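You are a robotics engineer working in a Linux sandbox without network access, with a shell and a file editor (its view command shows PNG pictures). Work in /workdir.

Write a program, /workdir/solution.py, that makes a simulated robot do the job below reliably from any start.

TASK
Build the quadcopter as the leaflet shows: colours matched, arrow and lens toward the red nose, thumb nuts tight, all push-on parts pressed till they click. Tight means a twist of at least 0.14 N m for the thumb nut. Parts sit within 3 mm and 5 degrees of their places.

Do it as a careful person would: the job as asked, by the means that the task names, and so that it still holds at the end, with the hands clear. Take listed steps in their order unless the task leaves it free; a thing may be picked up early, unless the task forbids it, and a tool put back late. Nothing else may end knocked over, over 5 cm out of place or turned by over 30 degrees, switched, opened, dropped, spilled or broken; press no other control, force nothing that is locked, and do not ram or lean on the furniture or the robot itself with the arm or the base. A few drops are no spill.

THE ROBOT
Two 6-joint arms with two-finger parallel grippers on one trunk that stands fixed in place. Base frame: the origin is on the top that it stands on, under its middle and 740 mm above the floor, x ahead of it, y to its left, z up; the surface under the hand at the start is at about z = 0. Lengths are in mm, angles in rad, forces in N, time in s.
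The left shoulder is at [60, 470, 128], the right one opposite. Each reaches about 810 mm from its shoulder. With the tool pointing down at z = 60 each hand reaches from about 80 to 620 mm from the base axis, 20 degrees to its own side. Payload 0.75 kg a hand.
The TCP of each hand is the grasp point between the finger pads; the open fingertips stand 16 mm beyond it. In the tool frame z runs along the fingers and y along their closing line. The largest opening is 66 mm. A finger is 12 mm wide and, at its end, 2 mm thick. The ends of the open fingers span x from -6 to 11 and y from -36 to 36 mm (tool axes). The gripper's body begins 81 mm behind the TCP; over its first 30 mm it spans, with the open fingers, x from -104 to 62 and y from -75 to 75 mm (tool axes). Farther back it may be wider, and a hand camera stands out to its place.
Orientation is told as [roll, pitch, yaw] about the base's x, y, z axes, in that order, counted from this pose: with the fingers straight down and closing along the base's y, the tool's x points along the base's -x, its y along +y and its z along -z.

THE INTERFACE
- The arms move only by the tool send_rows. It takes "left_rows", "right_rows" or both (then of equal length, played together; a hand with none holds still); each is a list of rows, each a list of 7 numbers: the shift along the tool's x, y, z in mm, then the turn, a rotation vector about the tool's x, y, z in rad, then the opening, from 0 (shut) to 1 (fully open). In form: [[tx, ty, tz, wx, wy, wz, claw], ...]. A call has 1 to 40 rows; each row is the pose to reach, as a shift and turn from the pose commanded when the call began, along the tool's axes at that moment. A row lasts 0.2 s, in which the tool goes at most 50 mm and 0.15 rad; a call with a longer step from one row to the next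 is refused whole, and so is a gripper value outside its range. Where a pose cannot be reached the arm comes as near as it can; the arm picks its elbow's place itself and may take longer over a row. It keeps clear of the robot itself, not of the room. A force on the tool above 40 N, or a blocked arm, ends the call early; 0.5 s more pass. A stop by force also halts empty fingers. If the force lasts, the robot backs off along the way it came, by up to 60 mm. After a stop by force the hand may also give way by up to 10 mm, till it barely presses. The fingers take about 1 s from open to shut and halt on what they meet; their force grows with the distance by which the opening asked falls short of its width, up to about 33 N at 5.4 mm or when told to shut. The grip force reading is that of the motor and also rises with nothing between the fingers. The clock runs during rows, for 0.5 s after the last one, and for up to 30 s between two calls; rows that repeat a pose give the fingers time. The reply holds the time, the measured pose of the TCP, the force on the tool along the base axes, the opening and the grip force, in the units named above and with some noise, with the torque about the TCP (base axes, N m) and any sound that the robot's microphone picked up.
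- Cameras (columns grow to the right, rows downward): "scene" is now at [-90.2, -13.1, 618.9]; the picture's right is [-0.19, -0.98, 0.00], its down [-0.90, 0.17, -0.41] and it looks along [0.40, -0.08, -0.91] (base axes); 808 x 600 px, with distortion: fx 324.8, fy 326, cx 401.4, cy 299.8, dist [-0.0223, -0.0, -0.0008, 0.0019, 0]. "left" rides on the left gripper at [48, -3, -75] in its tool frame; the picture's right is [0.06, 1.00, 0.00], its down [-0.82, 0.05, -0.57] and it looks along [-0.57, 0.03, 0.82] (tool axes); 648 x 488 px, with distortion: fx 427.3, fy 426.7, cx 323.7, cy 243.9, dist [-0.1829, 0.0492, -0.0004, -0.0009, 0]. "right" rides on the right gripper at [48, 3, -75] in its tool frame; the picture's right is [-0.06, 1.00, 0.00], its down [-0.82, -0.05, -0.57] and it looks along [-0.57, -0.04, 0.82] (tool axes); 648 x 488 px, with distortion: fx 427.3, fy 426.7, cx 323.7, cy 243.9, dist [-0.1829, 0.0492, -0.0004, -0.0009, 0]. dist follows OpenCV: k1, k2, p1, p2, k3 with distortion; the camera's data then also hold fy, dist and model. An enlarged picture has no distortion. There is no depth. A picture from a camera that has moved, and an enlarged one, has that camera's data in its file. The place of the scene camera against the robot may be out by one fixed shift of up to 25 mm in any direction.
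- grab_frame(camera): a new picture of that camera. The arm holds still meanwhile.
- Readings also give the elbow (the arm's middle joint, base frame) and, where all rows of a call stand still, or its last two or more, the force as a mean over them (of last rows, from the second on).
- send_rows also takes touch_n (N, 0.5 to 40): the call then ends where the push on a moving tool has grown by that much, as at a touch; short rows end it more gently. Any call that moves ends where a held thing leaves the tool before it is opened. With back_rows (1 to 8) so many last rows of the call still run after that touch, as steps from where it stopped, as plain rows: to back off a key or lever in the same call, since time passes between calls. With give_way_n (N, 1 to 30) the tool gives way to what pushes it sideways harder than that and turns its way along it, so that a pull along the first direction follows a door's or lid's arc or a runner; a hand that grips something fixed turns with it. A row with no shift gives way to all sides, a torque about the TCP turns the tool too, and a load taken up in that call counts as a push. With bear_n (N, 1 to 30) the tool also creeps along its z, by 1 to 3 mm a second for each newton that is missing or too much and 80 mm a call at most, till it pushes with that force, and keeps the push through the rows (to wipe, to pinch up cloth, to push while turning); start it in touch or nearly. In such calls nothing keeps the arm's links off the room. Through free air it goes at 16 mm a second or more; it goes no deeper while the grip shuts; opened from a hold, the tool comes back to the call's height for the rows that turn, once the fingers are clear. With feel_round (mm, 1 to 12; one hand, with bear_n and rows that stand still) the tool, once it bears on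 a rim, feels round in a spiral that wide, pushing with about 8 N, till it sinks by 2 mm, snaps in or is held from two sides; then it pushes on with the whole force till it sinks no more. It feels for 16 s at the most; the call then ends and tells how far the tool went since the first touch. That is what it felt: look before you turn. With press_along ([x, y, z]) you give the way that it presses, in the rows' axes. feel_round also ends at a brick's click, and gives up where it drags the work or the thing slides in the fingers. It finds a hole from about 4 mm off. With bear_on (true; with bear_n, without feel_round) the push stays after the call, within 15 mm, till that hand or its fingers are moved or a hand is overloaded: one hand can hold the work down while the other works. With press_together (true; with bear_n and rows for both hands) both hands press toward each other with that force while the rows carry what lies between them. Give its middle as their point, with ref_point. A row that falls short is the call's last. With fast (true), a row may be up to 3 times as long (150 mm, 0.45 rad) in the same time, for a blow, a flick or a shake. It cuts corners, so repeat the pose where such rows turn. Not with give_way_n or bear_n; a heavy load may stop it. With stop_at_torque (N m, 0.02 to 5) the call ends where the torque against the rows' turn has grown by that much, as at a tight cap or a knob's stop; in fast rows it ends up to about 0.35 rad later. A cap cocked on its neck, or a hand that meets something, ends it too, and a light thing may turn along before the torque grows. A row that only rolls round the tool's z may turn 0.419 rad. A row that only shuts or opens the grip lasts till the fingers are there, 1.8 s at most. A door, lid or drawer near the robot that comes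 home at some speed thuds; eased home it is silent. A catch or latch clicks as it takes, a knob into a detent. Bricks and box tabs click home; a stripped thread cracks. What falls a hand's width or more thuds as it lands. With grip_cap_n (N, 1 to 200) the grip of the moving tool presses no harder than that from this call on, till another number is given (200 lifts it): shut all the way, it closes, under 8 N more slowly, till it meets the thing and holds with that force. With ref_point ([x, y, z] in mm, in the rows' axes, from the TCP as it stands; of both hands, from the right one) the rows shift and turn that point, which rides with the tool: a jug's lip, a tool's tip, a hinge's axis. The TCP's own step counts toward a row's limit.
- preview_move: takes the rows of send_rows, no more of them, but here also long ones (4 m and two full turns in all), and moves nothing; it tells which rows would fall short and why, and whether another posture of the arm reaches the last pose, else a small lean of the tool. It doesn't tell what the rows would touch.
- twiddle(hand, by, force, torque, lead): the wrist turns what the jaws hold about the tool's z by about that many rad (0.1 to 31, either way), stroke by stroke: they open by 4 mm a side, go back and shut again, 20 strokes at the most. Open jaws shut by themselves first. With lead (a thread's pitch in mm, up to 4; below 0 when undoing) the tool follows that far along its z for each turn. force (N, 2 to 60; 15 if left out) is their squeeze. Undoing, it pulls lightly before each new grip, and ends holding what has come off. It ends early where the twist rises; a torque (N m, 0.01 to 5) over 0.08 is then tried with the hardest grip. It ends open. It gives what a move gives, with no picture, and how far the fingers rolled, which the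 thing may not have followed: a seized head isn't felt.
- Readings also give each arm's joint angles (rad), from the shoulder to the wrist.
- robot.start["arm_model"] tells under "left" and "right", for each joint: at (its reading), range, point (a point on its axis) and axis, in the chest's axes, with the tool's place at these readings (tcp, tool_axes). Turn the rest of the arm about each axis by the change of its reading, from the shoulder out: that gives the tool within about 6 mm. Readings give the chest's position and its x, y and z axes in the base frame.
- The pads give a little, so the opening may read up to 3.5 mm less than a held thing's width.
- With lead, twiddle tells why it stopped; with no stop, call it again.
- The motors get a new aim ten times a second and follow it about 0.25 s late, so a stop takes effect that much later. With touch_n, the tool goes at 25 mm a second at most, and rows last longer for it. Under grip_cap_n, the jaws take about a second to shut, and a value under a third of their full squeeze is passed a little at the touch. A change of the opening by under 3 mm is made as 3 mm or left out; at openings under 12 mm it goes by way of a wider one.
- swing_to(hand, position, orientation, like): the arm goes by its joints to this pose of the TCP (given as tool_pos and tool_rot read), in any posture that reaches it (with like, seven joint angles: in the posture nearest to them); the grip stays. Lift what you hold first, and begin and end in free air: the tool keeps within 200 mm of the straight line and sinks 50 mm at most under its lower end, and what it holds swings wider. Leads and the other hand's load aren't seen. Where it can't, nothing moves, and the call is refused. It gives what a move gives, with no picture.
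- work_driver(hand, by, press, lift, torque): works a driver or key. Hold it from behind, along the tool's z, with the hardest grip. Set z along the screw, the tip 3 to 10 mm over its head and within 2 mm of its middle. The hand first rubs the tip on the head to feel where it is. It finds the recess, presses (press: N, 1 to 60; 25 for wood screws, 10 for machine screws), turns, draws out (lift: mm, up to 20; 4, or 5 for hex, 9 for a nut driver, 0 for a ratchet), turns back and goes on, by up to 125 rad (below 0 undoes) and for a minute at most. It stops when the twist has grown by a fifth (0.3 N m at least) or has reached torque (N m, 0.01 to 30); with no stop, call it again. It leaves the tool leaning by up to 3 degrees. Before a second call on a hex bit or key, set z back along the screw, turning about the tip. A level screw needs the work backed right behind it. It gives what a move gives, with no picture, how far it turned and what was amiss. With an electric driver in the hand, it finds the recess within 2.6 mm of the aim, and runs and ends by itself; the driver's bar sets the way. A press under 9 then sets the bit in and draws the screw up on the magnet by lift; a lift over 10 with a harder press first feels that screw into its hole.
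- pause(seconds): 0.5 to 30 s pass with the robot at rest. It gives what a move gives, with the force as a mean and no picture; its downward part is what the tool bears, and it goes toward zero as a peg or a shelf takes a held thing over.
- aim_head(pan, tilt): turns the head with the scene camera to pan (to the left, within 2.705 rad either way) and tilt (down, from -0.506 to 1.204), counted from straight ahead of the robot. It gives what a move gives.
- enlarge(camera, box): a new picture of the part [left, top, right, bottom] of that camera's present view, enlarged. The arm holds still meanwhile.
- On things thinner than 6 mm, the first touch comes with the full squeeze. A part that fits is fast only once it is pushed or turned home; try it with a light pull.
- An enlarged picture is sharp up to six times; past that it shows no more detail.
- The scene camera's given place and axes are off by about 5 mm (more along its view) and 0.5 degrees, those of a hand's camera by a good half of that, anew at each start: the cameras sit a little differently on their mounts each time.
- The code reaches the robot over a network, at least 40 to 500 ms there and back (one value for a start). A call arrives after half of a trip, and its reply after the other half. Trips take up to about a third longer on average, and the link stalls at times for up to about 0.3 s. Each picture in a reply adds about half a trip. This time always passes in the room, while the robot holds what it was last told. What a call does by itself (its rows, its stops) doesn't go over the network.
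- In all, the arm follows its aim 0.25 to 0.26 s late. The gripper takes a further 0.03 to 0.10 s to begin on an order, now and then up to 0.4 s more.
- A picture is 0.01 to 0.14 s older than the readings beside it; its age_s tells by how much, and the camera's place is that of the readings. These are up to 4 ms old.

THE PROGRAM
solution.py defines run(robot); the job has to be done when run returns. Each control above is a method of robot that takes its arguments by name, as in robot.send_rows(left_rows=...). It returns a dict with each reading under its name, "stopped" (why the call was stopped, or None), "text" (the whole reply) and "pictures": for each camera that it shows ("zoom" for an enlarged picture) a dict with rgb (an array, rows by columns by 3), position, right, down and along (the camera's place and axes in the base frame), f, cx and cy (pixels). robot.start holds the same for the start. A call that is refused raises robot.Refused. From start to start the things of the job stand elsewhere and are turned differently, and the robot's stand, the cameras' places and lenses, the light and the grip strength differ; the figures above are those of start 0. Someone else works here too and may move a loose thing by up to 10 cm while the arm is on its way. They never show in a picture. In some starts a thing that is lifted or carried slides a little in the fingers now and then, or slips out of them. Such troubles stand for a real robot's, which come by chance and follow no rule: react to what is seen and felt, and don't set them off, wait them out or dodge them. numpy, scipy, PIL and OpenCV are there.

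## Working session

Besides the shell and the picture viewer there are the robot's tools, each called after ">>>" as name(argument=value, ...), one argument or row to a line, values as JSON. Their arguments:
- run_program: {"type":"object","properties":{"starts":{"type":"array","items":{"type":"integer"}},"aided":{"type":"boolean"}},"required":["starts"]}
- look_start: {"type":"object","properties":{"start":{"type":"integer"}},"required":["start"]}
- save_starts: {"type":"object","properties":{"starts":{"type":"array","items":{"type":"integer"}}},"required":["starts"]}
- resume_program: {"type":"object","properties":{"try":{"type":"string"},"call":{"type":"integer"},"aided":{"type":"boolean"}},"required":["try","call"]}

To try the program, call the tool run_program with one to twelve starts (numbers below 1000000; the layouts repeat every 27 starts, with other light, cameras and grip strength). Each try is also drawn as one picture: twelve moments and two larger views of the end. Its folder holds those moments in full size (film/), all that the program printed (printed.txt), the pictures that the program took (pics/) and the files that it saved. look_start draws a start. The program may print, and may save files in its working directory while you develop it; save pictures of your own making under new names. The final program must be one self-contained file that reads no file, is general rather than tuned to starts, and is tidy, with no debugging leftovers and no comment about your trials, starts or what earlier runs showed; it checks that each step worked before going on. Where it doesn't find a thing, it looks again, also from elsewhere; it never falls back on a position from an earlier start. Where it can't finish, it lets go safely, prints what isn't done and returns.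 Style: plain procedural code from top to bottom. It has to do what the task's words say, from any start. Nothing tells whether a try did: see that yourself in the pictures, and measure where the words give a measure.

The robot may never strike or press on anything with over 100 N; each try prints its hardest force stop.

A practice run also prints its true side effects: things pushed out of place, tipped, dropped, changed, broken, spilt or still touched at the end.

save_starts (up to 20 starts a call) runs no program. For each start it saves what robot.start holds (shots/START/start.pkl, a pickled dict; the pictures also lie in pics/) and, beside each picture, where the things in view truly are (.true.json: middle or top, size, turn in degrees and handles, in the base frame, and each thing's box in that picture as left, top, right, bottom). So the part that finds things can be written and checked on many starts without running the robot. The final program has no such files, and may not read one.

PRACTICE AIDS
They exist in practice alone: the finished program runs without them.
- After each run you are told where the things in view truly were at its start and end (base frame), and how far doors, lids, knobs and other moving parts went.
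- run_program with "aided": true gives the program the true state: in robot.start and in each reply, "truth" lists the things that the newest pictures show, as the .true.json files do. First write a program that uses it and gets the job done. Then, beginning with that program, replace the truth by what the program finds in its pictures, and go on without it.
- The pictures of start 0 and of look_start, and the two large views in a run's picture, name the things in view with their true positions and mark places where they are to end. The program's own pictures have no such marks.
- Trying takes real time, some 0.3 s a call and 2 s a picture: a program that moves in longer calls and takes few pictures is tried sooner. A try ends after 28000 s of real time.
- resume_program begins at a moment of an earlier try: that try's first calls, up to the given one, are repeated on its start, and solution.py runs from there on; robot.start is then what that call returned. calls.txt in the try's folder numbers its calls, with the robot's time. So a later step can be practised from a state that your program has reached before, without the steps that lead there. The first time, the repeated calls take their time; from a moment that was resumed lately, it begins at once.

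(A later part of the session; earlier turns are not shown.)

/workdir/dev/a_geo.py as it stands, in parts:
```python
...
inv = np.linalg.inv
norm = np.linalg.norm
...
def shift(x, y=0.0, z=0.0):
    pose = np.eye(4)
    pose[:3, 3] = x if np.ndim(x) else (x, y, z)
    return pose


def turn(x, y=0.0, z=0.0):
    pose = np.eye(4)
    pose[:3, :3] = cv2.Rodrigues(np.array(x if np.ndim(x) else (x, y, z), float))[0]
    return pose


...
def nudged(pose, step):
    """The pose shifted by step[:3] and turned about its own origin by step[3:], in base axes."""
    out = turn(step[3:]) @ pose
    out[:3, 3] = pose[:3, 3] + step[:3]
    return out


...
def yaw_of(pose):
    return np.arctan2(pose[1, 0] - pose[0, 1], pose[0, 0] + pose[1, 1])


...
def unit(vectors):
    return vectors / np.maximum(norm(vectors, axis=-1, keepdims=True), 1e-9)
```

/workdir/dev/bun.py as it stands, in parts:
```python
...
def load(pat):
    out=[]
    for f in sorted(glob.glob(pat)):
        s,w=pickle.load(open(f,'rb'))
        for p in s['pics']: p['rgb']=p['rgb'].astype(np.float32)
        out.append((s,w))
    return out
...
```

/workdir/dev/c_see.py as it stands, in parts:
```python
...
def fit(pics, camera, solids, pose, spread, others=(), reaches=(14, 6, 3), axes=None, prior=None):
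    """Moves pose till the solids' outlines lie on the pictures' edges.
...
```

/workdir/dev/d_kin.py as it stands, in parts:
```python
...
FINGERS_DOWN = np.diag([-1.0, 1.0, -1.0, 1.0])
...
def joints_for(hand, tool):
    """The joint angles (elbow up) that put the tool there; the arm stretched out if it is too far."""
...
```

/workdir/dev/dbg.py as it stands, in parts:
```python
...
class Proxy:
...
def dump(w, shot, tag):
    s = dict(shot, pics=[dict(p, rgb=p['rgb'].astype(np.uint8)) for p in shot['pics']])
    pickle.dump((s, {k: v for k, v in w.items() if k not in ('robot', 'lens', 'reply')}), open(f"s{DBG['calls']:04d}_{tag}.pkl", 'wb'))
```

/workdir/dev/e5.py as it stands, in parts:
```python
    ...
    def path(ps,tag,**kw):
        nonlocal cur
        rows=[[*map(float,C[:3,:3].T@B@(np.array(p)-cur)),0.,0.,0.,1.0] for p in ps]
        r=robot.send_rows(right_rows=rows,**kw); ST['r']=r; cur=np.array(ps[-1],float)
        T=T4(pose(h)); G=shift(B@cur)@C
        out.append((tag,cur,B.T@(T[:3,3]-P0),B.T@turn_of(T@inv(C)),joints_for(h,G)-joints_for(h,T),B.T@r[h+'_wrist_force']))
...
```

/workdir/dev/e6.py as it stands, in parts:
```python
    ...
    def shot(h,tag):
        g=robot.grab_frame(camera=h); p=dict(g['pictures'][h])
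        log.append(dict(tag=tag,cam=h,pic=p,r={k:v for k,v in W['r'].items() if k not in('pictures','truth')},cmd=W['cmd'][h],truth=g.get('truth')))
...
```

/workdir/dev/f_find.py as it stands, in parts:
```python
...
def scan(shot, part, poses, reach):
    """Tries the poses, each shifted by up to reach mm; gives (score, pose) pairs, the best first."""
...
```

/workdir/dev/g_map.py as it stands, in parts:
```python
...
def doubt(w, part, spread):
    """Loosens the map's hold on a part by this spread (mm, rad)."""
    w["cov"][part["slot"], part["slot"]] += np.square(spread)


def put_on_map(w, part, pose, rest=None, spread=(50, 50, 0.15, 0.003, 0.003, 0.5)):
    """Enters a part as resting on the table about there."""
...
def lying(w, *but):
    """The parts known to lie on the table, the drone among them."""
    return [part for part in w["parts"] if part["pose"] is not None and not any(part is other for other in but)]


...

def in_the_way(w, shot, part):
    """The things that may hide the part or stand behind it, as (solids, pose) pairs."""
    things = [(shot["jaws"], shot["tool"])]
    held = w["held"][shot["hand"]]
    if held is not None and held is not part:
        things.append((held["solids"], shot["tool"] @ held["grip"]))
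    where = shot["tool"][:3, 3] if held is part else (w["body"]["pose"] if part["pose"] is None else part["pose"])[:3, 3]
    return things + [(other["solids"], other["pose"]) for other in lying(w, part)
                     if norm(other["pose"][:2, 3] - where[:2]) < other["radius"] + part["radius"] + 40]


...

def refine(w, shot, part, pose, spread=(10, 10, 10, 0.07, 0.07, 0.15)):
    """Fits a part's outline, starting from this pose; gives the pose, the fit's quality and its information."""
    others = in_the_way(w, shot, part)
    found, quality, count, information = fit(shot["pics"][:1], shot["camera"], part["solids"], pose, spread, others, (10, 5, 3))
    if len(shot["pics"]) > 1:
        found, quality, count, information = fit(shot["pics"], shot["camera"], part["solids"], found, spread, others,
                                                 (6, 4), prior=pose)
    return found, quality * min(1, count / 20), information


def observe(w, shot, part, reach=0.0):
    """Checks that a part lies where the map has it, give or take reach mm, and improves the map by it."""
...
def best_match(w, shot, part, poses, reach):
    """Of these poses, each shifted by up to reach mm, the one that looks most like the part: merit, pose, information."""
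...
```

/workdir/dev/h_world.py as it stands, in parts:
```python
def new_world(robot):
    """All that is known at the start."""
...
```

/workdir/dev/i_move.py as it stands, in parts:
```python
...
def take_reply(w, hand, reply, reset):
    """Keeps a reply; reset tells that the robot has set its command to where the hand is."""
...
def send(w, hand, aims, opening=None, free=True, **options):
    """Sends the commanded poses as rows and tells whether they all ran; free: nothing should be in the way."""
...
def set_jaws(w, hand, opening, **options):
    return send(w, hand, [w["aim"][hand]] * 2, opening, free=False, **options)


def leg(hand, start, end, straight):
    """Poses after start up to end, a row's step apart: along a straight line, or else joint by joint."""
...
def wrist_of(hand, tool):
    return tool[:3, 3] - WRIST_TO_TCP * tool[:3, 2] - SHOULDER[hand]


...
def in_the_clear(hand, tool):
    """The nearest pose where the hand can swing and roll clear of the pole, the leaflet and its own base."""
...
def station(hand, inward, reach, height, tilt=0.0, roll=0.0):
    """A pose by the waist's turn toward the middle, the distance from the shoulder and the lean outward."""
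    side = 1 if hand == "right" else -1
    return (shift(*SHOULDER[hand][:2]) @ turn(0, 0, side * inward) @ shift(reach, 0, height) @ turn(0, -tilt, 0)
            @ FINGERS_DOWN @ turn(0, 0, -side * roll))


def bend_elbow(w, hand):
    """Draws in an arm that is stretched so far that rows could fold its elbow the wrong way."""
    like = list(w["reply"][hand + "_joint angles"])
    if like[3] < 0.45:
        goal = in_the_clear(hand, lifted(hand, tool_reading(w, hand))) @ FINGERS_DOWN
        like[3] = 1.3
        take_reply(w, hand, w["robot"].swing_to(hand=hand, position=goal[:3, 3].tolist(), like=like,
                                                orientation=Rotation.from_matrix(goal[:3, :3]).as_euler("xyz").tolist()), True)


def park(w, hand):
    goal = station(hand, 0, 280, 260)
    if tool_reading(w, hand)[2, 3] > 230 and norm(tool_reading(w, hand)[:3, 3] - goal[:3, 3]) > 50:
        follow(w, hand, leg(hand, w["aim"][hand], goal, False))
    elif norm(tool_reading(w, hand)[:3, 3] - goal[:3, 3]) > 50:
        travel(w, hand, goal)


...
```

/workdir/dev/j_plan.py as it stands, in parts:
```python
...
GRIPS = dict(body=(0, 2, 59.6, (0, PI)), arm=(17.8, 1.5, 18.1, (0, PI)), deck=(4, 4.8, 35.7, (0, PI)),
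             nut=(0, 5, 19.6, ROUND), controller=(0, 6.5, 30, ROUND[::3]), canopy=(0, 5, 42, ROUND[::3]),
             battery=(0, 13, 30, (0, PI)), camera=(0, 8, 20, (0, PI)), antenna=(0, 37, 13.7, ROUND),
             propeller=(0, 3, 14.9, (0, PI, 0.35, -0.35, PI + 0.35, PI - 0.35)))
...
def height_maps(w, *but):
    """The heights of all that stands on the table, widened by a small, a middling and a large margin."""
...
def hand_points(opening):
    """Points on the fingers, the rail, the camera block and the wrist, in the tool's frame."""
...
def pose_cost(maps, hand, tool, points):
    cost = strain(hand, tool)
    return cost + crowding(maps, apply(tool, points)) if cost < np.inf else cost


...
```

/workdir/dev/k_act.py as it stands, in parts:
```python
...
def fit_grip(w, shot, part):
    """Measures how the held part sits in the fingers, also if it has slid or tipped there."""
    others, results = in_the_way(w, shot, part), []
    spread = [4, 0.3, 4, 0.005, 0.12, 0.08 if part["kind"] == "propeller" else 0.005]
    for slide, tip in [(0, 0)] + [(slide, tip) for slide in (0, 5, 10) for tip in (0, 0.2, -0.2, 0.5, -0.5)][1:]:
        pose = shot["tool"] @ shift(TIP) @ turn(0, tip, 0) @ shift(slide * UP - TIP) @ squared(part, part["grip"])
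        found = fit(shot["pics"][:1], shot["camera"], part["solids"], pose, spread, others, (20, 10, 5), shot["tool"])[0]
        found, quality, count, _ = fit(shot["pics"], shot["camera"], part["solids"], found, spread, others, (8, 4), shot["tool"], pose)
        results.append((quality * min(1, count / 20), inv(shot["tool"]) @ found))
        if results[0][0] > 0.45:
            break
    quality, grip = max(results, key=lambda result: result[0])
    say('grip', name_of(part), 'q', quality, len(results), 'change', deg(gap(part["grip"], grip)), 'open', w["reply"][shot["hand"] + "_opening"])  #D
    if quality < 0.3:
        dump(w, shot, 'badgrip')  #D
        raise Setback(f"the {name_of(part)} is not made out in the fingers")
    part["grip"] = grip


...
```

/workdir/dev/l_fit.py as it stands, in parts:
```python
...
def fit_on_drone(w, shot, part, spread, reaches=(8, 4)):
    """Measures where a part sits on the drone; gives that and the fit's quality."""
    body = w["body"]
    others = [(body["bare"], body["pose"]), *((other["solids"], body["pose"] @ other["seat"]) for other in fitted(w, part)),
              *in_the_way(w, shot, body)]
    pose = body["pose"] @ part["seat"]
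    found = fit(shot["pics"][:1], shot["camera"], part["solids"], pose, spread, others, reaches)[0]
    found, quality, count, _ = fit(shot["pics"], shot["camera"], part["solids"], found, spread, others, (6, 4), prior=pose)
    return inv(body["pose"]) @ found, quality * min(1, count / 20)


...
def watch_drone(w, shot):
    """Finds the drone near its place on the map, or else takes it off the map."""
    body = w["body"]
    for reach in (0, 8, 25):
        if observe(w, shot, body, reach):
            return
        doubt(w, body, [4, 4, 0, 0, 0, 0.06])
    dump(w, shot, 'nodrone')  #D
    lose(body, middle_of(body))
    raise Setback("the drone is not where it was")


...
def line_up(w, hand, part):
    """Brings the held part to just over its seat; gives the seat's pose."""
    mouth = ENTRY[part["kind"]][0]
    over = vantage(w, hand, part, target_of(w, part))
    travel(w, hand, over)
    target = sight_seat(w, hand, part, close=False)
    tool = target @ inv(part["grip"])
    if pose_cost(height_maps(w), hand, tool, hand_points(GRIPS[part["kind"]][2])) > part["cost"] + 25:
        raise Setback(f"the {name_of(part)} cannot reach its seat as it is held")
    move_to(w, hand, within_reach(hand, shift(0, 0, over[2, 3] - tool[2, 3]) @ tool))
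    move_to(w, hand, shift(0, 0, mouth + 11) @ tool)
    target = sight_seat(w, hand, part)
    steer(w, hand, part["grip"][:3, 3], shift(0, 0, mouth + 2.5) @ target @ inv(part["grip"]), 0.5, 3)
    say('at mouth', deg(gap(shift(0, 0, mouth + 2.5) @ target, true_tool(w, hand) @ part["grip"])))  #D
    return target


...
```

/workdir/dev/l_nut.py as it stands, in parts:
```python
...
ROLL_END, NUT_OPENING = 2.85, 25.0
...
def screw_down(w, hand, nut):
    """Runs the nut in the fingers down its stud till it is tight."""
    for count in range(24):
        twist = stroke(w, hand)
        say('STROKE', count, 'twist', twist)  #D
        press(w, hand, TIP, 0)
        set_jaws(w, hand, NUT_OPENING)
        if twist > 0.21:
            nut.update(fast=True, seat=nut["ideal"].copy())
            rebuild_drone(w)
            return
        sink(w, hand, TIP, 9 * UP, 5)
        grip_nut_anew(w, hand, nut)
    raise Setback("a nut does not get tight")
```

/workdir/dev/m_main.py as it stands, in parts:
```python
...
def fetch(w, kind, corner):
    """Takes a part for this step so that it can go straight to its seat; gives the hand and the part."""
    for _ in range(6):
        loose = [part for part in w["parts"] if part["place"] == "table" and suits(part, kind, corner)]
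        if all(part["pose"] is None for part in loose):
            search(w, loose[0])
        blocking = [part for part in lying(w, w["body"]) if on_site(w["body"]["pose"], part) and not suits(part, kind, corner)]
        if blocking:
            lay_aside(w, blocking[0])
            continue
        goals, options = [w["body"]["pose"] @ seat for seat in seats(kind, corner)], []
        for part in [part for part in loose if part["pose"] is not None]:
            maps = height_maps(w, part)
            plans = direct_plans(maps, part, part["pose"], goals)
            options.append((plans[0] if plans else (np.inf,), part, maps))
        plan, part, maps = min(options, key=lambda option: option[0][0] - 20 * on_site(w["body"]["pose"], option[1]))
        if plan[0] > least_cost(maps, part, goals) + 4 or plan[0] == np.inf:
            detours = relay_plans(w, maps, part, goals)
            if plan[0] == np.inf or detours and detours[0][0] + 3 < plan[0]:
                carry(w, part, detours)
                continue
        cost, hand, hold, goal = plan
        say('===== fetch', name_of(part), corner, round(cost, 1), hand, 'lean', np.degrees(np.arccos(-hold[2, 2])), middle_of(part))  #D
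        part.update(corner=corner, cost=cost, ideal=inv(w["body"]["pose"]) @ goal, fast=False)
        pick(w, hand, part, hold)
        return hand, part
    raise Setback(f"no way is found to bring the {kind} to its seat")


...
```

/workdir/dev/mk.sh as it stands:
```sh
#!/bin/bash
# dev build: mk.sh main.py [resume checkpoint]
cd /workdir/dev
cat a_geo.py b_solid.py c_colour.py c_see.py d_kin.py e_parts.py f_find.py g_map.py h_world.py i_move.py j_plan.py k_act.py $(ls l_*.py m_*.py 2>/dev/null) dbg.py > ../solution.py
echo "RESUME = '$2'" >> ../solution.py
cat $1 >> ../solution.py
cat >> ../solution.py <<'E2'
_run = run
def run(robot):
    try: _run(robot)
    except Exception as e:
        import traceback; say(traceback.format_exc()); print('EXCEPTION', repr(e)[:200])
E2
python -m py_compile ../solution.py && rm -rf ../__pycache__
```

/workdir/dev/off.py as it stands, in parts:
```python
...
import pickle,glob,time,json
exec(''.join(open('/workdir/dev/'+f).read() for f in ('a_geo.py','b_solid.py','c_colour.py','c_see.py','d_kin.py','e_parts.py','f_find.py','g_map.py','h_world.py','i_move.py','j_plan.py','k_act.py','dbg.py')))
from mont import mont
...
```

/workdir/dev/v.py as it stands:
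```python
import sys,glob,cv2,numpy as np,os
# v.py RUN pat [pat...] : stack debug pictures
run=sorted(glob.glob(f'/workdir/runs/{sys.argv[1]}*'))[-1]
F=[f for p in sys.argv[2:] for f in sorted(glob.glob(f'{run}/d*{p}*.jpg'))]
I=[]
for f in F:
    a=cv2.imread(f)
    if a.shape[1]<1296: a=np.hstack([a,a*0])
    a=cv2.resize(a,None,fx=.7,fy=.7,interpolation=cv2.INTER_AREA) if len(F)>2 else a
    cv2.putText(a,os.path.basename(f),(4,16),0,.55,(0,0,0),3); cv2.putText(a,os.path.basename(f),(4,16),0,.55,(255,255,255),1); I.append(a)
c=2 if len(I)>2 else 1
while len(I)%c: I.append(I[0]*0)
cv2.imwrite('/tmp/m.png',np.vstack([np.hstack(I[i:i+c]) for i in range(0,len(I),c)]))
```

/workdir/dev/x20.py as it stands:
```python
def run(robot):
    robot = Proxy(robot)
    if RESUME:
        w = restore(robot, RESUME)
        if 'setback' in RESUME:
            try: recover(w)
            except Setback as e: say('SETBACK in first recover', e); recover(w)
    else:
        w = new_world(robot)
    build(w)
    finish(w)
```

View /tmp/m.png

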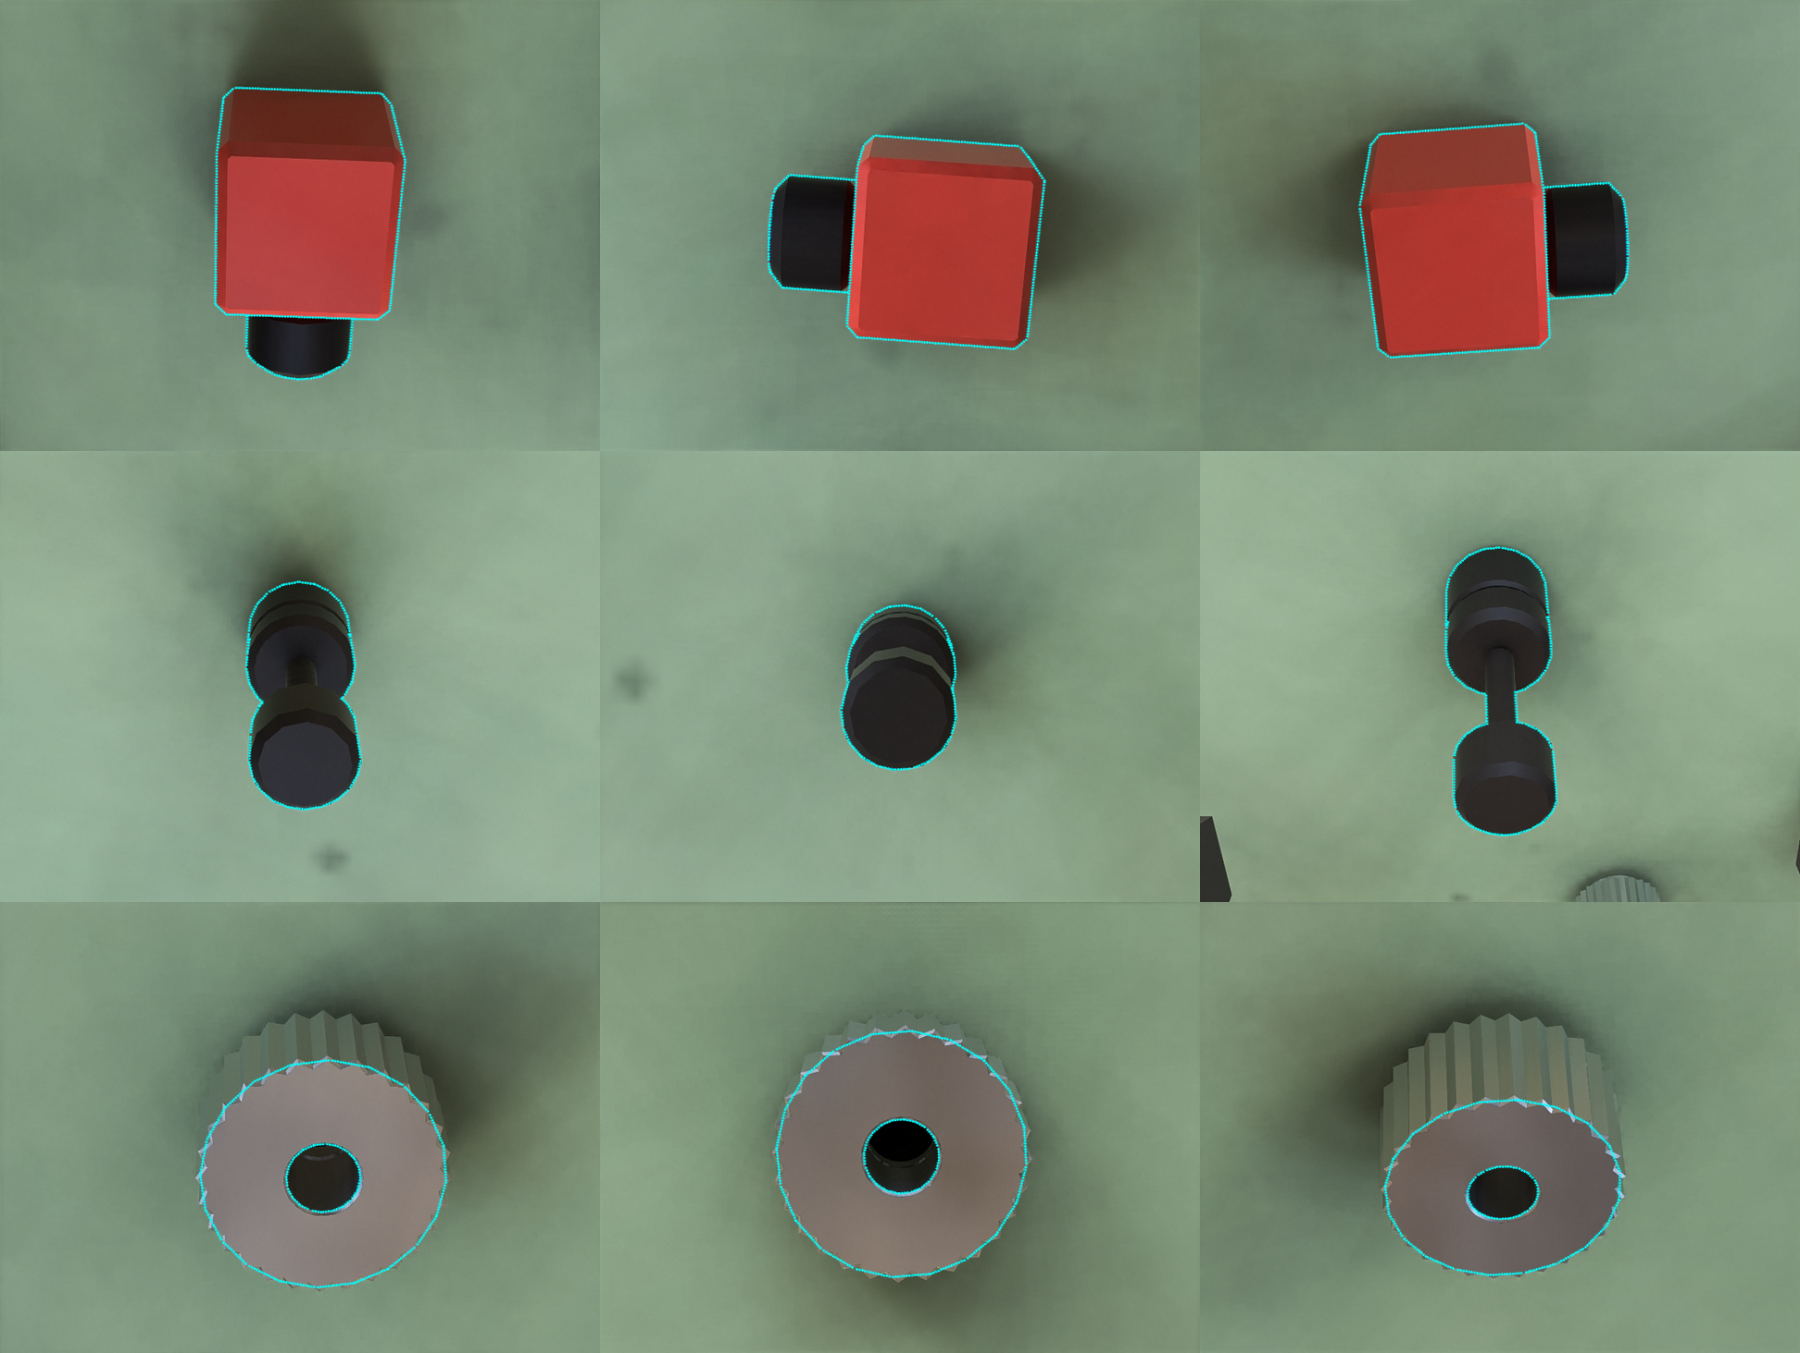

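```bash
cd /workdir/dev; python v.py 038 0740 0759
```

```text
(no output)
```

View /tmp/m.png

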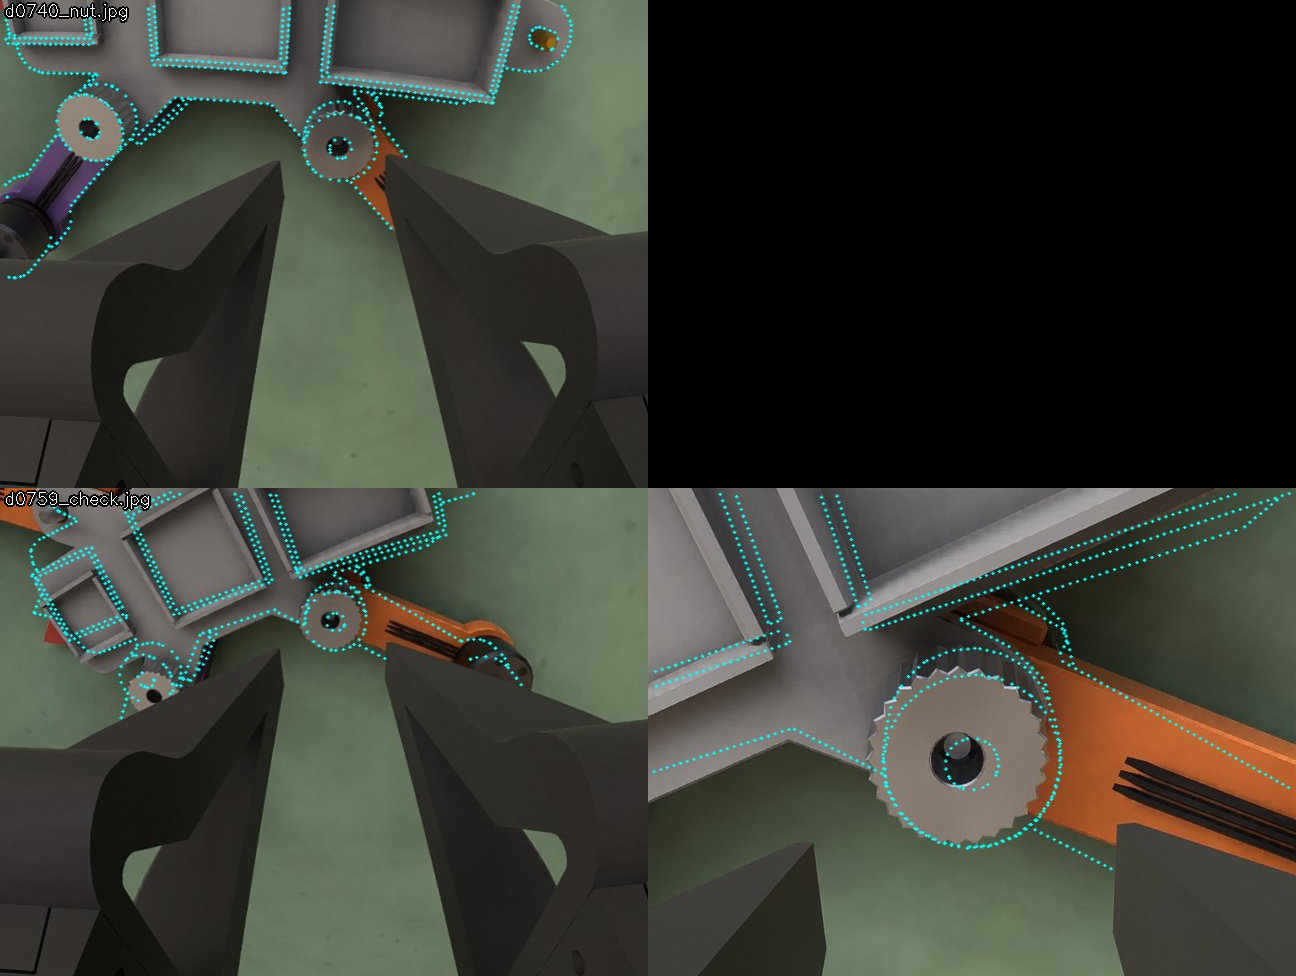

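```bash
cd /workdir/dev; cat > t3.py <<'E'
exec(open('off.py').read())
import os
R='/workdir/runs/038_start0/'
for f in sorted(glob.glob(R+'ck0[3-7]*')):
    w=pickle.load(open(f,'rb'))[1]
    p=w['body']['pose']
    if p is not None: print(os.path.basename(f), p[:3,3], np.degrees(yaw_of(p)))
s,w=pickle.load(open(R+'s0759_nodrone.pkl','rb'))
p=w['body']['pose']; print(p[:3,3], np.degrees(yaw_of(p)))
E
python t3.py; grep -n "^7[45]" /workdir/runs/038_start0/calls.txt | tail -22 | tr '\n' ';'; sed -n '/^\[740\]/,/^\[753\]/p' /workdir/runs/038_start0/dbg.txt | cut -c1-150
```

```text
ck0318_arm2.pkl [232.53 -12.8    0.06] -0.5407773552208447
ck0370_arm3.pkl [232.54 -12.42   0.07] -0.9333835471273283
ck0413_deckNone.pkl [232.39 -12.13   0.06] -0.8820594090562341
ck0540_nut0.pkl [232.53 -14.13   0.07] -0.7464443406441218
[229.92 -17.94   0.09] -0.19412544461169987
74:74 145.0 s send_rows;75:75 145.5 s grab_frame;740:740 1210.3 s grab_frame;741:741 1211.9 s send_rows;742:742 1213.1 s send_rows;743:743 1214.3 s send_rows;744:744 1215.7 s send_rows;745:745 1216.9 s send_rows;746:746 1218.2 s send_rows;747:747 1219.6 s send_rows;748:748 1221.9 s send_rows;749:749 1223.3 s send_rows;750:750 1226.0 s send_rows;751:751 1227.4 s send_rows;752:752 1228.9 s send_rows;753:753 1230.3 s send_rows;754:754 1233.2 s send_rows;755:755 1234.6 s send_rows;756:756 1237.0 s send_rows;757:757 1238.3 s send_rows;758:758 1238.6 s grab_frame;759:759 1239.1 s enlarge;[740]   observe body 0.42 [-0.08  0.01 -0.06 -0.19 -0.04 -0.16]
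[740] drone turned -0.16 nut 0.64 [ 0.75 -0.34  0.23]
[749] send_rows TEXT stopped in row 3 (right hand): the torque grew by the amount asked; the commanded pose is now the measured one ['stopped in row 3
[750]       twist 0.01 0.04 j6 -0.15 tip z 6.17
[751]       twist 0.26 0.4 j6 -0.08 tip z 5.59
[752]       twist 0.25 0.4 j6 0.02 tip z 5.28
[753] STROKE 13 twist 0.32
```

```bash
cd /workdir/dev; python - <<'E'
s=open('g_map.py').read()
s=s.replace('''def in_the_way(w, shot, part):
    """The things that may hide the part or stand behind it, as (solids, pose) pairs."""
    things = [(shot["jaws"], shot["tool"])]
    held = w["held"][shot["hand"]]
    if held is not None and held is not part:
        things.append((held["solids"], shot["tool"] @ held["grip"]))
    where = shot["tool"][:3, 3] if held is part else (w["body"]["pose"] if part["pose"] is None else part["pose"])[:3, 3]
    return things + [(other["solids"], other["pose"]) for other in lying(w, part)
                     if norm(other["pose"][:2, 3] - where[:2]) < other["radius"] + part["radius"] + 40]
''','''def in_the_way(w, shot, part, pose):
    """The things that may hide the part at this pose or stand behind it, as (solids, pose) pairs."""
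    things = [(shot["jaws"], shot["tool"])]
    held = w["held"][shot["hand"]]
    if held is not None and held is not part:
        things.append((held["solids"], shot["tool"] @ held["grip"]))
    return things + [(other["solids"], other["pose"]) for other in lying(w, part)
                     if norm(other["pose"][:2, 3] - pose[:2, 3]) < other["radius"] + part["radius"] + 40]
''')
s=s.replace("    others = in_the_way(w, shot, part)\n","    others = in_the_way(w, shot, part, pose)\n")
open('g_map.py','w').write(s)
s=open('k_act.py').read()
s=s.replace("others, results = in_the_way(w, shot, part), []","others, results = in_the_way(w, shot, part, shot[\"tool\"]), []")
open('k_act.py','w').write(s)
s=open('l_fit.py').read()
s=s.replace("*in_the_way(w, shot, body)]","*in_the_way(w, shot, body, body[\"pose\"])]")
open('l_fit.py','w').write(s)
s=open('off.py').read()
s=s.replace("'k_act.py','dbg.py'","'k_act.py','l_fit.py','l_nut.py','m_main.py','dbg.py'")
s+='''
def load(f):
    s,w=pickle.load(open(glob.glob('/workdir/runs/'+f)[0],'rb'))
    for p in s['pics']: p['rgb']=p['rgb'].astype(np.float32)
    return s,w
def say(*a): print(*[np.round(x, 2) if isinstance(x, (float, np.floating)) else x for x in a])
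'''
open('off.py','w').write(s)
E
cat > t3.py <<'E'
exec(open('off.py').read())
s,w=load('038*/s0759*')
body=w['body']; P=body['pose'].copy()
rng=np.random.default_rng(0)
for t in range(8):
    pivot=shift(s['tool'][:3,3])
    Q=P if t==0 else shift(*rng.uniform(-15,15,2))@pivot@turn(0,0,rng.uniform(-.15,.3))@inv(pivot)@P
    t0=time.time()
    tries=[pivot@turn(0,0,y)@inv(pivot)@Q for y in np.arange(-3,4)*.12]
    r=scan(s,body,tries,25)
    print([round(a,2) for a,_ in r[:4]], r[0][1][:2,3], np.degrees(yaw_of(r[0][1])))
    m,pose,_=best_match(w,s,body,tries,25)
    print('   ',m,pose[:3,3],np.degrees(yaw_of(pose)),refine(w,s,body,pose)[1],time.time()-t0)
E
python t3.py
```

```text
[0.22, 0.19, 0.16, 0.15] [234.11 -13.85] 6.681368096958179
  match body [(0.02, 3)]
    0.022506052409618303 [227.35 -14.58   3.1 ] 3.549623046560465 0.1263013272491076 0.6086084842681885
[0.22, 0.19, 0.17, 0.13] [231.45  -9.93] 6.018919208560702
  match body [(0.03, 4)]
    0.025184134166268978 [230.28 -14.97  -2.08] 4.3103957365160115 0.15273872367331082 0.5836877822875977
[0.17, 0.17, 0.13, 0.12] [230.01 -11.66] 7.869683124124297
  match body [(0.03, 4)]
    0.032664730106777166 [230.32 -14.14   2.51] 4.758702334267836 0.25806282089810584 0.6012008190155029
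[0.22, 0.18, 0.17, 0.15] [233.81 -13.13] 5.2278455703878075
  match body [(0.04, 4)]
    0.03988218705546525 [232.15 -16.93  -0.49] 4.5473884184473885 0.46644055755139713 0.5808603763580322
[0.22, 0.21, 0.15, 0.11] [230.5  -15.44] 5.033101737441113
  match body [(0.07, 5)]
    0.06792854432312886 [233.95 -14.36  -2.07] 5.668061977872826 0.464975901438115 0.5710945129394531
[0.27, 0.19, 0.18, 0.16] [230.96 -13.32] 3.1487939974824464
  match body [(0.05, 4)]
    0.05386030172378119 [233.91 -14.46  -2.05] 4.873430472858015 0.29739273609237077 0.5869359970092773
[0.19, 0.16, 0.15, 0.13] [231.99 -13.58] 5.17205683905036
  match body [(0.06, 5)]
    0.05862852918748571 [232.77 -14.62   0.14] 5.461209528197053 0.3028025873228186 0.5993008613586426
[0.21, 0.17, 0.15, 0.11] [230.67 -12.87] 5.692663646790758
  match body [(0.06, 5)]
    0.05843267128785784 [233.13 -13.72  -1.02] 5.914633774969345 0.262919788131325 0.5863478183746338
```

```bash
cd /workdir/dev; cat > t3.py <<'E'
exec(open('off.py').read())
s,w=load('038*/s0759*')
body=w['body']; P=body['pose'].copy()
others=in_the_way(w,s,body,P)
T=shift(232.2,-14.5)@turn(0,0,np.radians(6))
T,q,n,_=fit(s['pics'][:1],s['camera'],body['solids'],T,(5,5,1,.01,.01,.06),others,(20,10,5,3,3)); print(T[:3,3],np.degrees(yaw_of(T)),q,n)
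for spread,reaches in [((10,10,10,.07,.07,.15),(10,5,3)),((5,5,1,.01,.01,.06),(10,5,3)),((5,5,1,.01,.01,.06),(20,10,5,3)),((5,5,.3,.003,.003,.06),(24,14,8,5,3)),((5,5,1,.01,.01,.06),(30,20,14,8,5,3)),((10,10,10,.07,.07,.15),(20,10,5,3))]:
    rng=np.random.default_rng(0); out=[]; t0=time.time()
    for t in range(14):
        Q=nudged(T,np.r_[rng.uniform(-4,4,2),0,0,0,rng.uniform(-.06,.06)])
        p,q,n,_=fit(s['pics'][:1],s['camera'],body['solids'],Q,spread,others,reaches)
        out.append(round(q,2))
    print(spread,reaches,out,round((time.time()-t0)/14,2))
E
python t3.py
```

```text
[234.   -14.82  -0.69] 6.053794118516029 0.486267039841089 991
(10, 10, 10, 0.07, 0.07, 0.15) (10, 5, 3) [0.18, 0.11, 0.32, 0.23, 0.4, 0.28, 0.36, 0.28, 0.26, 0.36, 0.32, 0.34, 0.28, 0.49] 0.09
(5, 5, 1, 0.01, 0.01, 0.06) (10, 5, 3) [0.19, 0.11, 0.34, 0.2, 0.22, 0.25, 0.46, 0.25, 0.25, 0.39, 0.47, 0.48, 0.28, 0.48] 0.09
(5, 5, 1, 0.01, 0.01, 0.06) (20, 10, 5, 3) [0.48, 0.23, 0.48, 0.3, 0.48, 0.48, 0.48, 0.48, 0.48, 0.48, 0.49, 0.48, 0.48, 0.49] 0.11
(5, 5, 0.3, 0.003, 0.003, 0.06) (24, 14, 8, 5, 3) [0.48, 0.49, 0.48, 0.48, 0.48, 0.48, 0.47, 0.48, 0.49, 0.48, 0.48, 0.49, 0.48, 0.49] 0.14
(5, 5, 1, 0.01, 0.01, 0.06) (30, 20, 14, 8, 5, 3) [0.48, 0.48, 0.48, 0.48, 0.48, 0.48, 0.48, 0.49, 0.48, 0.49, 0.48, 0.48, 0.48, 0.49] 0.17
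(10, 10, 10, 0.07, 0.07, 0.15) (20, 10, 5, 3) [0.48, 0.26, 0.47, 0.33, 0.44, 0.35, 0.48, 0.35, 0.47, 0.48, 0.48, 0.48, 0.35, 0.48] 0.12
```

```bash
cd /workdir/dev; python - <<'E'
s=open('g_map.py').read()
s=s.replace('''    found, quality, count, information = fit(shot["pics"][:1], shot["camera"], part["solids"], pose, spread, others, (10, 5, 3))
''','''    courses = [(10, 5, 3)] + [(30, 20, 14, 8, 5, 3)] * (part is w["body"])
    found, quality, count, information = max((fit(shot["pics"][:1], shot["camera"], part["solids"], pose, spread, others, reaches)
                                              for reaches in courses), key=lambda result: result[1])
''')
s=s.replace("def refine(w, shot, part, pose, spread=(10, 10, 10, 0.07, 0.07, 0.15)):","def refine(w, shot, part, pose, spread=(8, 8, 5, 0.04, 0.04, 0.12)):")
open('g_map.py','w').write(s)
s=open('l_fit.py').read()
s=s.replace('''    for reach in (0, 8, 25):
        if observe(w, shot, body, reach):
            return
        doubt(w, body, [4, 4, 0, 0, 0, 0.06])
    dump(w, shot, 'nodrone')  #D
''','''    if observe(w, shot, body):
        return
    dump(w, shot, 'nodrone')  #D
    pivot = shift(shot["tool"][:3, 3])
    turned = [pivot @ turn(0, 0, yaw) @ inv(pivot) @ body["pose"] for yaw in np.arange(-4, 5) * 0.12]
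    put_on_map(w, body, best_match(w, shot, body, turned, 25)[1], spread=(3, 3, 0.15, 0.003, 0.003, 0.03))
    if observe(w, shot, body):
        return
''')
s=s.replace('''    if pose_cost(height_maps(w), hand, tool, hand_points(GRIPS[part["kind"]][2])) > part["cost"] + 25:
''','''    if norm(wrist_of(hand, tool)) > 599 or -tool[2, 2] < np.cos(0.12 if part["kind"] == "nut" else 0.55):
''')
open('l_fit.py','w').write(s)
s=open('m_main.py').read()
s=s.replace("part.update(corner=corner, cost=cost, ideal","part.update(corner=corner, ideal")
open('m_main.py','w').write(s)
s=open('l_nut.py').read()
s=s.replace('''        set_jaws(w, hand, NUT_OPENING)
        if twist > 0.21:
''','''        set_jaws(w, hand, NUT_OPENING)
        if twist > 0.21:
            doubt(w, w["body"], [3, 3, 0, 0, 0, 0.08])
''')
open('l_nut.py','w').write(s)
E
cat > x21.py <<'E'
def run(robot):
    robot = Proxy(robot)
    w = new_world(robot); h='left'
    def show(t): print(t, w['reply'][h+'_tool_pos'], w['reply'][h+'_joint angles'], w['reply'].get('stopped'))
    show('start'); S=w['aim'][h].copy()
    send(w,h,[shift(0,0,-z)@S for z in (8,16,24,24)],free=False); show('down')
    g=in_the_clear(h,w['aim'][h]); send(w,h,leg(h,w['aim'][h],g,False)+[g],free=False); show('in')
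    far=shift(8*unit(wrist_of(h,S)))@S
    send(w,h,leg(h,w['aim'][h],far,True)+[far]*2,free=False); show('far')
    g=shift(0,0,30)@in_the_clear(h,S); send(w,h,leg(h,w['aim'][h],g,True)+[g],free=False); show('wrong')
    goal=station(h,0.6,330,260); j=joints_for(h,goal); G=goal@FINGERS_DOWN
    for k in range(2):
        r=robot.swing_to(hand=h,position=G[:3,3].tolist(),orientation=Rotation.from_matrix(G[:3,:3]).as_euler('xyz').tolist(),like=[-j[0],j[1],0,j[2],0,j[4],-j[5]])
        take_reply(w,h,r,True); show('swing'); print(j, r['text'][:300].split('\n')[0])
E
./mk.sh x21.py
```

```text
(no output)
```

>>> run_program(
  starts=[0],
)

```text
start 0: the program ran to its end; ended at 12 s after 6 calls; force stops 0; side effects: none; picture: runs/039_start0/film.png
truly, at the start (base frame, mm): drone body middle [252.0, -108.0, 15.0], turned -107.0 degrees; motor arm middle [131.0, 43.0, 19.0], turned 54.0 degrees; motor arm middle [169.0, 251.0, 19.0], turned 90.0 degrees; motor arm middle [221.0, 121.0, 19.0], turned 78.0 degrees; motor arm middle [259.0, 291.0, 19.0], turned 104.0 degrees; top deck middle [370.0, 213.0, 7.0], turned -177.0 degrees; flight controller middle [220.0, -245.0, 7.0], turned -118.0 degrees; canopy middle [383.0, -108.0, 12.0], turned -154.0 degrees; battery pack middle [219.0, -314.0, 13.0], turned -58.0 degrees; drone camera middle [157.0, -335.0, 11.0], turned 19.0 degrees; antenna middle [221.0, 6.0, 8.0], turned -30.0 degrees; propeller middle [274.0, -598.0, 9.0], turned 107.0 degrees; propeller middle [237.0, -451.0, 9.0], turned 145.0 degrees; propeller middle [331.0, -520.0, 9.0], turned -78.0 degrees; propeller middle [383.0, -410.0, 9.0], turned -158.0 degrees; thumb nut middle [315.0, -226.0, 7.0], turned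 107.0 degrees
truly, at the end (base frame, mm): drone body middle [252.0, -108.0, 15.0], turned -107.0 degrees; motor arm middle [131.0, 43.0, 19.0], turned 54.0 degrees; motor arm middle [169.0, 251.0, 19.0], turned 90.0 degrees; motor arm middle [221.0, 121.0, 19.0], turned 78.0 degrees; motor arm middle [259.0, 291.0, 19.0], turned 104.0 degrees; top deck middle [370.0, 213.0, 7.0], turned -177.0 degrees; flight controller middle [220.0, -245.0, 7.0], turned -118.0 degrees; canopy middle [383.0, -108.0, 12.0], turned -154.0 degrees; battery pack middle [219.0, -314.0, 13.0], turned -58.0 degrees; drone camera middle [157.0, -335.0, 11.0], turned 19.0 degrees; antenna middle [221.0, 6.0, 8.0], turned -30.0 degrees; propeller middle [274.0, -598.0, 9.0], turned 107.0 degrees; propeller middle [237.0, -451.0, 9.0], turned 145.0 degrees; propeller middle [331.0, -520.0, 9.0], turned -78.0 degrees; propeller middle [383.0, -410.0, 9.0], turned -158.0 degrees; thumb nut middle [315.0, -226.0, 7.0], turned 107.0 degrees
start [287.5, -12.7, 208.5] [1.131, 0.894, 0.0, 0.197, 0.0, 2.07, 1.124] None
down [288.9, -14.7, 191.8] [1.131, 1.005, 0.0, 0.031, -0.002, 2.142, 1.124] None
in [285.2, -5.6, 192.5] [1.131, 1.005, 0.0, 0.031, -0.005, 2.192, 1.124] stopped in row 5 (left hand): the arm was blocked; the commanded pose is now the measured one
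far [286.4, -10.6, 186.3] [1.131, 0.941, 0.0, 0.187, 0.0, 2.1, 1.124] None
wrong [279.6, 4.3, 236.9] [1.131, 0.92, 0.0, 0.031, -0.003, 2.211, 1.124] stopped in row 4 (left hand): the arm was blocked; the commanded pose is now the measured one
swing [333.4, 281.7, 252.7] [0.604, -0.07, 0.0, 1.571, 0.0, 1.67, 0.003] None
[-0.6  -0.09  1.57  0.    1.66  0.  ] time: 10.5
swing [333.2, 281.8, 252.5] [0.604, -0.07, 0.0, 1.573, 0.0, 1.67, 0.003] None
[-0.6  -0.09  1.57  0.    1.66  0.  ] time: 11.6
```

```bash
cd /workdir/dev; python - <<'E'
import re
s=open('i_move.py').read()
a=s.index('def bend_elbow'); b=s.index('def park(')
s=s[:a]+'''def bend_elbow(w, hand):
    """Draws in an arm that is stretched so far that rows could fold its elbow the wrong way."""
    if w["reply"][hand + "_joint angles"][3] < 0.45:
        goal = station(hand, 0.6, 330, 260)
        waist, shoulder, elbow, _, wrist, _ = joints_for(hand, goal).tolist()
        take_reply(w, hand, w["robot"].swing_to(hand=hand, position=goal[:3, 3].tolist(), orientation=[0.0, 0.0, waist],
                                                like=[-waist, shoulder, 0.0, elbow, 0.0, wrist, 0.0]), True)
        say('swung', w["reply"][hand + "_joint angles"])  #D


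'''+s[b:]
open('i_move.py','w').write(s)
E
./mk.sh x20.py
```

```text
(no output)
```

>>> run_program(
  starts=[0,7],
)

```text
start 0: the program ran to its end; ended at 2360 s after 1456 calls; force stops 0; side effects: none; picture: runs/040_start0/film.png
truly, at the start (base frame, mm): drone body middle [252.0, -108.0, 15.0], turned -107.0 degrees; motor arm middle [131.0, 43.0, 19.0], turned 54.0 degrees; motor arm middle [169.0, 251.0, 19.0], turned 90.0 degrees; motor arm middle [221.0, 121.0, 19.0], turned 78.0 degrees; motor arm middle [259.0, 291.0, 19.0], turned 104.0 degrees; top deck middle [370.0, 213.0, 7.0], turned -177.0 degrees; flight controller middle [220.0, -245.0, 7.0], turned -118.0 degrees; canopy middle [383.0, -108.0, 12.0], turned -154.0 degrees; battery pack middle [219.0, -314.0, 13.0], turned -58.0 degrees; drone camera middle [157.0, -335.0, 11.0], turned 19.0 degrees; antenna middle [221.0, 6.0, 8.0], turned -30.0 degrees; propeller middle [274.0, -598.0, 9.0], turned 107.0 degrees; propeller middle [237.0, -451.0, 9.0], turned 145.0 degrees; propeller middle [331.0, -520.0, 9.0], turned -78.0 degrees; propeller middle [383.0, -410.0, 9.0], turned -158.0 degrees; thumb nut middle [315.0, -226.0, 7.0], turned 107.0 degrees
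truly, at the end (base frame, mm): drone body middle [249.0, -29.0, 15.0], turned 98.0 degrees; motor arm middle [297.0, -79.0, 22.0], turned -35.0 degrees; motor arm middle [183.0, -95.0, 22.0], turned -129.0 degrees; motor arm middle [168.0, 18.0, 22.0], turned 142.0 degrees; motor arm middle [279.0, 34.0, 22.0], turned 54.0 degrees; top deck middle [215.0, -34.0, 24.0], turned 98.0 degrees; canopy middle [232.0, -32.0, 33.0], turned -172.0 degrees; battery pack middle [182.0, -39.0, 34.0], turned -81.0 degrees; drone camera middle [282.0, -25.0, 32.0], turned 97.0 degrees; antenna middle [148.0, -44.0, 44.0], turned -171.0 degrees; propeller middle [321.0, -95.0, 45.0], turned -35.0 degrees; propeller middle [164.0, -117.0, 45.0], turned -100.0 degrees; propeller middle [145.0, 36.0, 45.0], turned 142.0 degrees; propeller middle [296.0, 57.0, 45.0], turned 25.0 degrees; thumb nut middle [193.0, -3.0, 27.0], turned 154.0 degrees; thumb nut middle [203.0, -70.0, 27.0], turned 69.0 degrees
The quadcopter is built.

start 7: the program ran to its end; ended at 2380 s after 1662 calls; force stops 0; side effects: none; picture: runs/040_start7/film.png
truly, at the start (base frame, mm): drone body middle [172.0, 27.0, 15.0], turned 16.0 degrees; motor arm middle [223.0, 246.0, 19.0], turned 63.0 degrees; motor arm middle [250.0, 392.0, 19.0], turned 115.0 degrees; motor arm middle [377.0, 233.0, 19.0], turned 80.0 degrees; motor arm middle [320.0, 399.0, 19.0], turned 99.0 degrees; top deck middle [492.0, 420.0, 7.0], turned 10.0 degrees; flight controller middle [314.0, 143.0, 7.0], turned 159.0 degrees; canopy middle [259.0, -237.0, 12.0], turned -15.0 degrees; battery pack middle [116.0, -178.0, 13.0], turned 101.0 degrees; antenna middle [456.0, 231.0, 8.0], turned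 -147.0 degrees; propeller middle [645.0, -300.0, 9.0], turned 146.0 degrees; propeller middle [243.0, -348.0, 9.0], turned 21.0 degrees; propeller middle [381.0, -319.0, 9.0], turned -34.0 degrees; thumb nut middle [353.0, -10.0, 7.0], turned 145.0 degrees; thumb nut middle [463.0, -180.0, 7.0], turned 43.0 degrees; quadcopter leaflet middle [628.0, 8.0, 133.0], turned -84.0 degrees
truly, at the end (base frame, mm): drone body middle [207.0, 28.0, 15.0], turned 179.0 degrees; motor arm middle [264.0, 68.0, 22.0], turned 46.0 degrees; motor arm middle [263.0, -47.0, 22.0], turned -45.0 degrees; motor arm middle [150.0, -46.0, 22.0], turned -134.0 degrees; motor arm middle [150.0, 67.0, 22.0], turned 137.0 degrees; top deck middle [207.0, -8.0, 24.0], turned 179.0 degrees; canopy middle [207.0, 10.0, 33.0], turned -1.0 degrees; battery pack middle [207.0, -40.0, 34.0], turned 179.0 degrees; drone camera middle [208.0, 60.0, 32.0], turned 180.0 degrees; antenna middle [206.0, -75.0, 44.0], turned 76.0 degrees; propeller middle [130.0, -67.0, 45.0], turned -134.0 degrees; propeller middle [284.0, 89.0, 45.0], turned -134.0 degrees; thumb nut middle [241.0, 44.0, 27.0], turned -167.0 degrees
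nut: the right hand is held up
nut: the right hand is held up
canopy: the canopy does not go onto its seat
The quadcopter is built.
```

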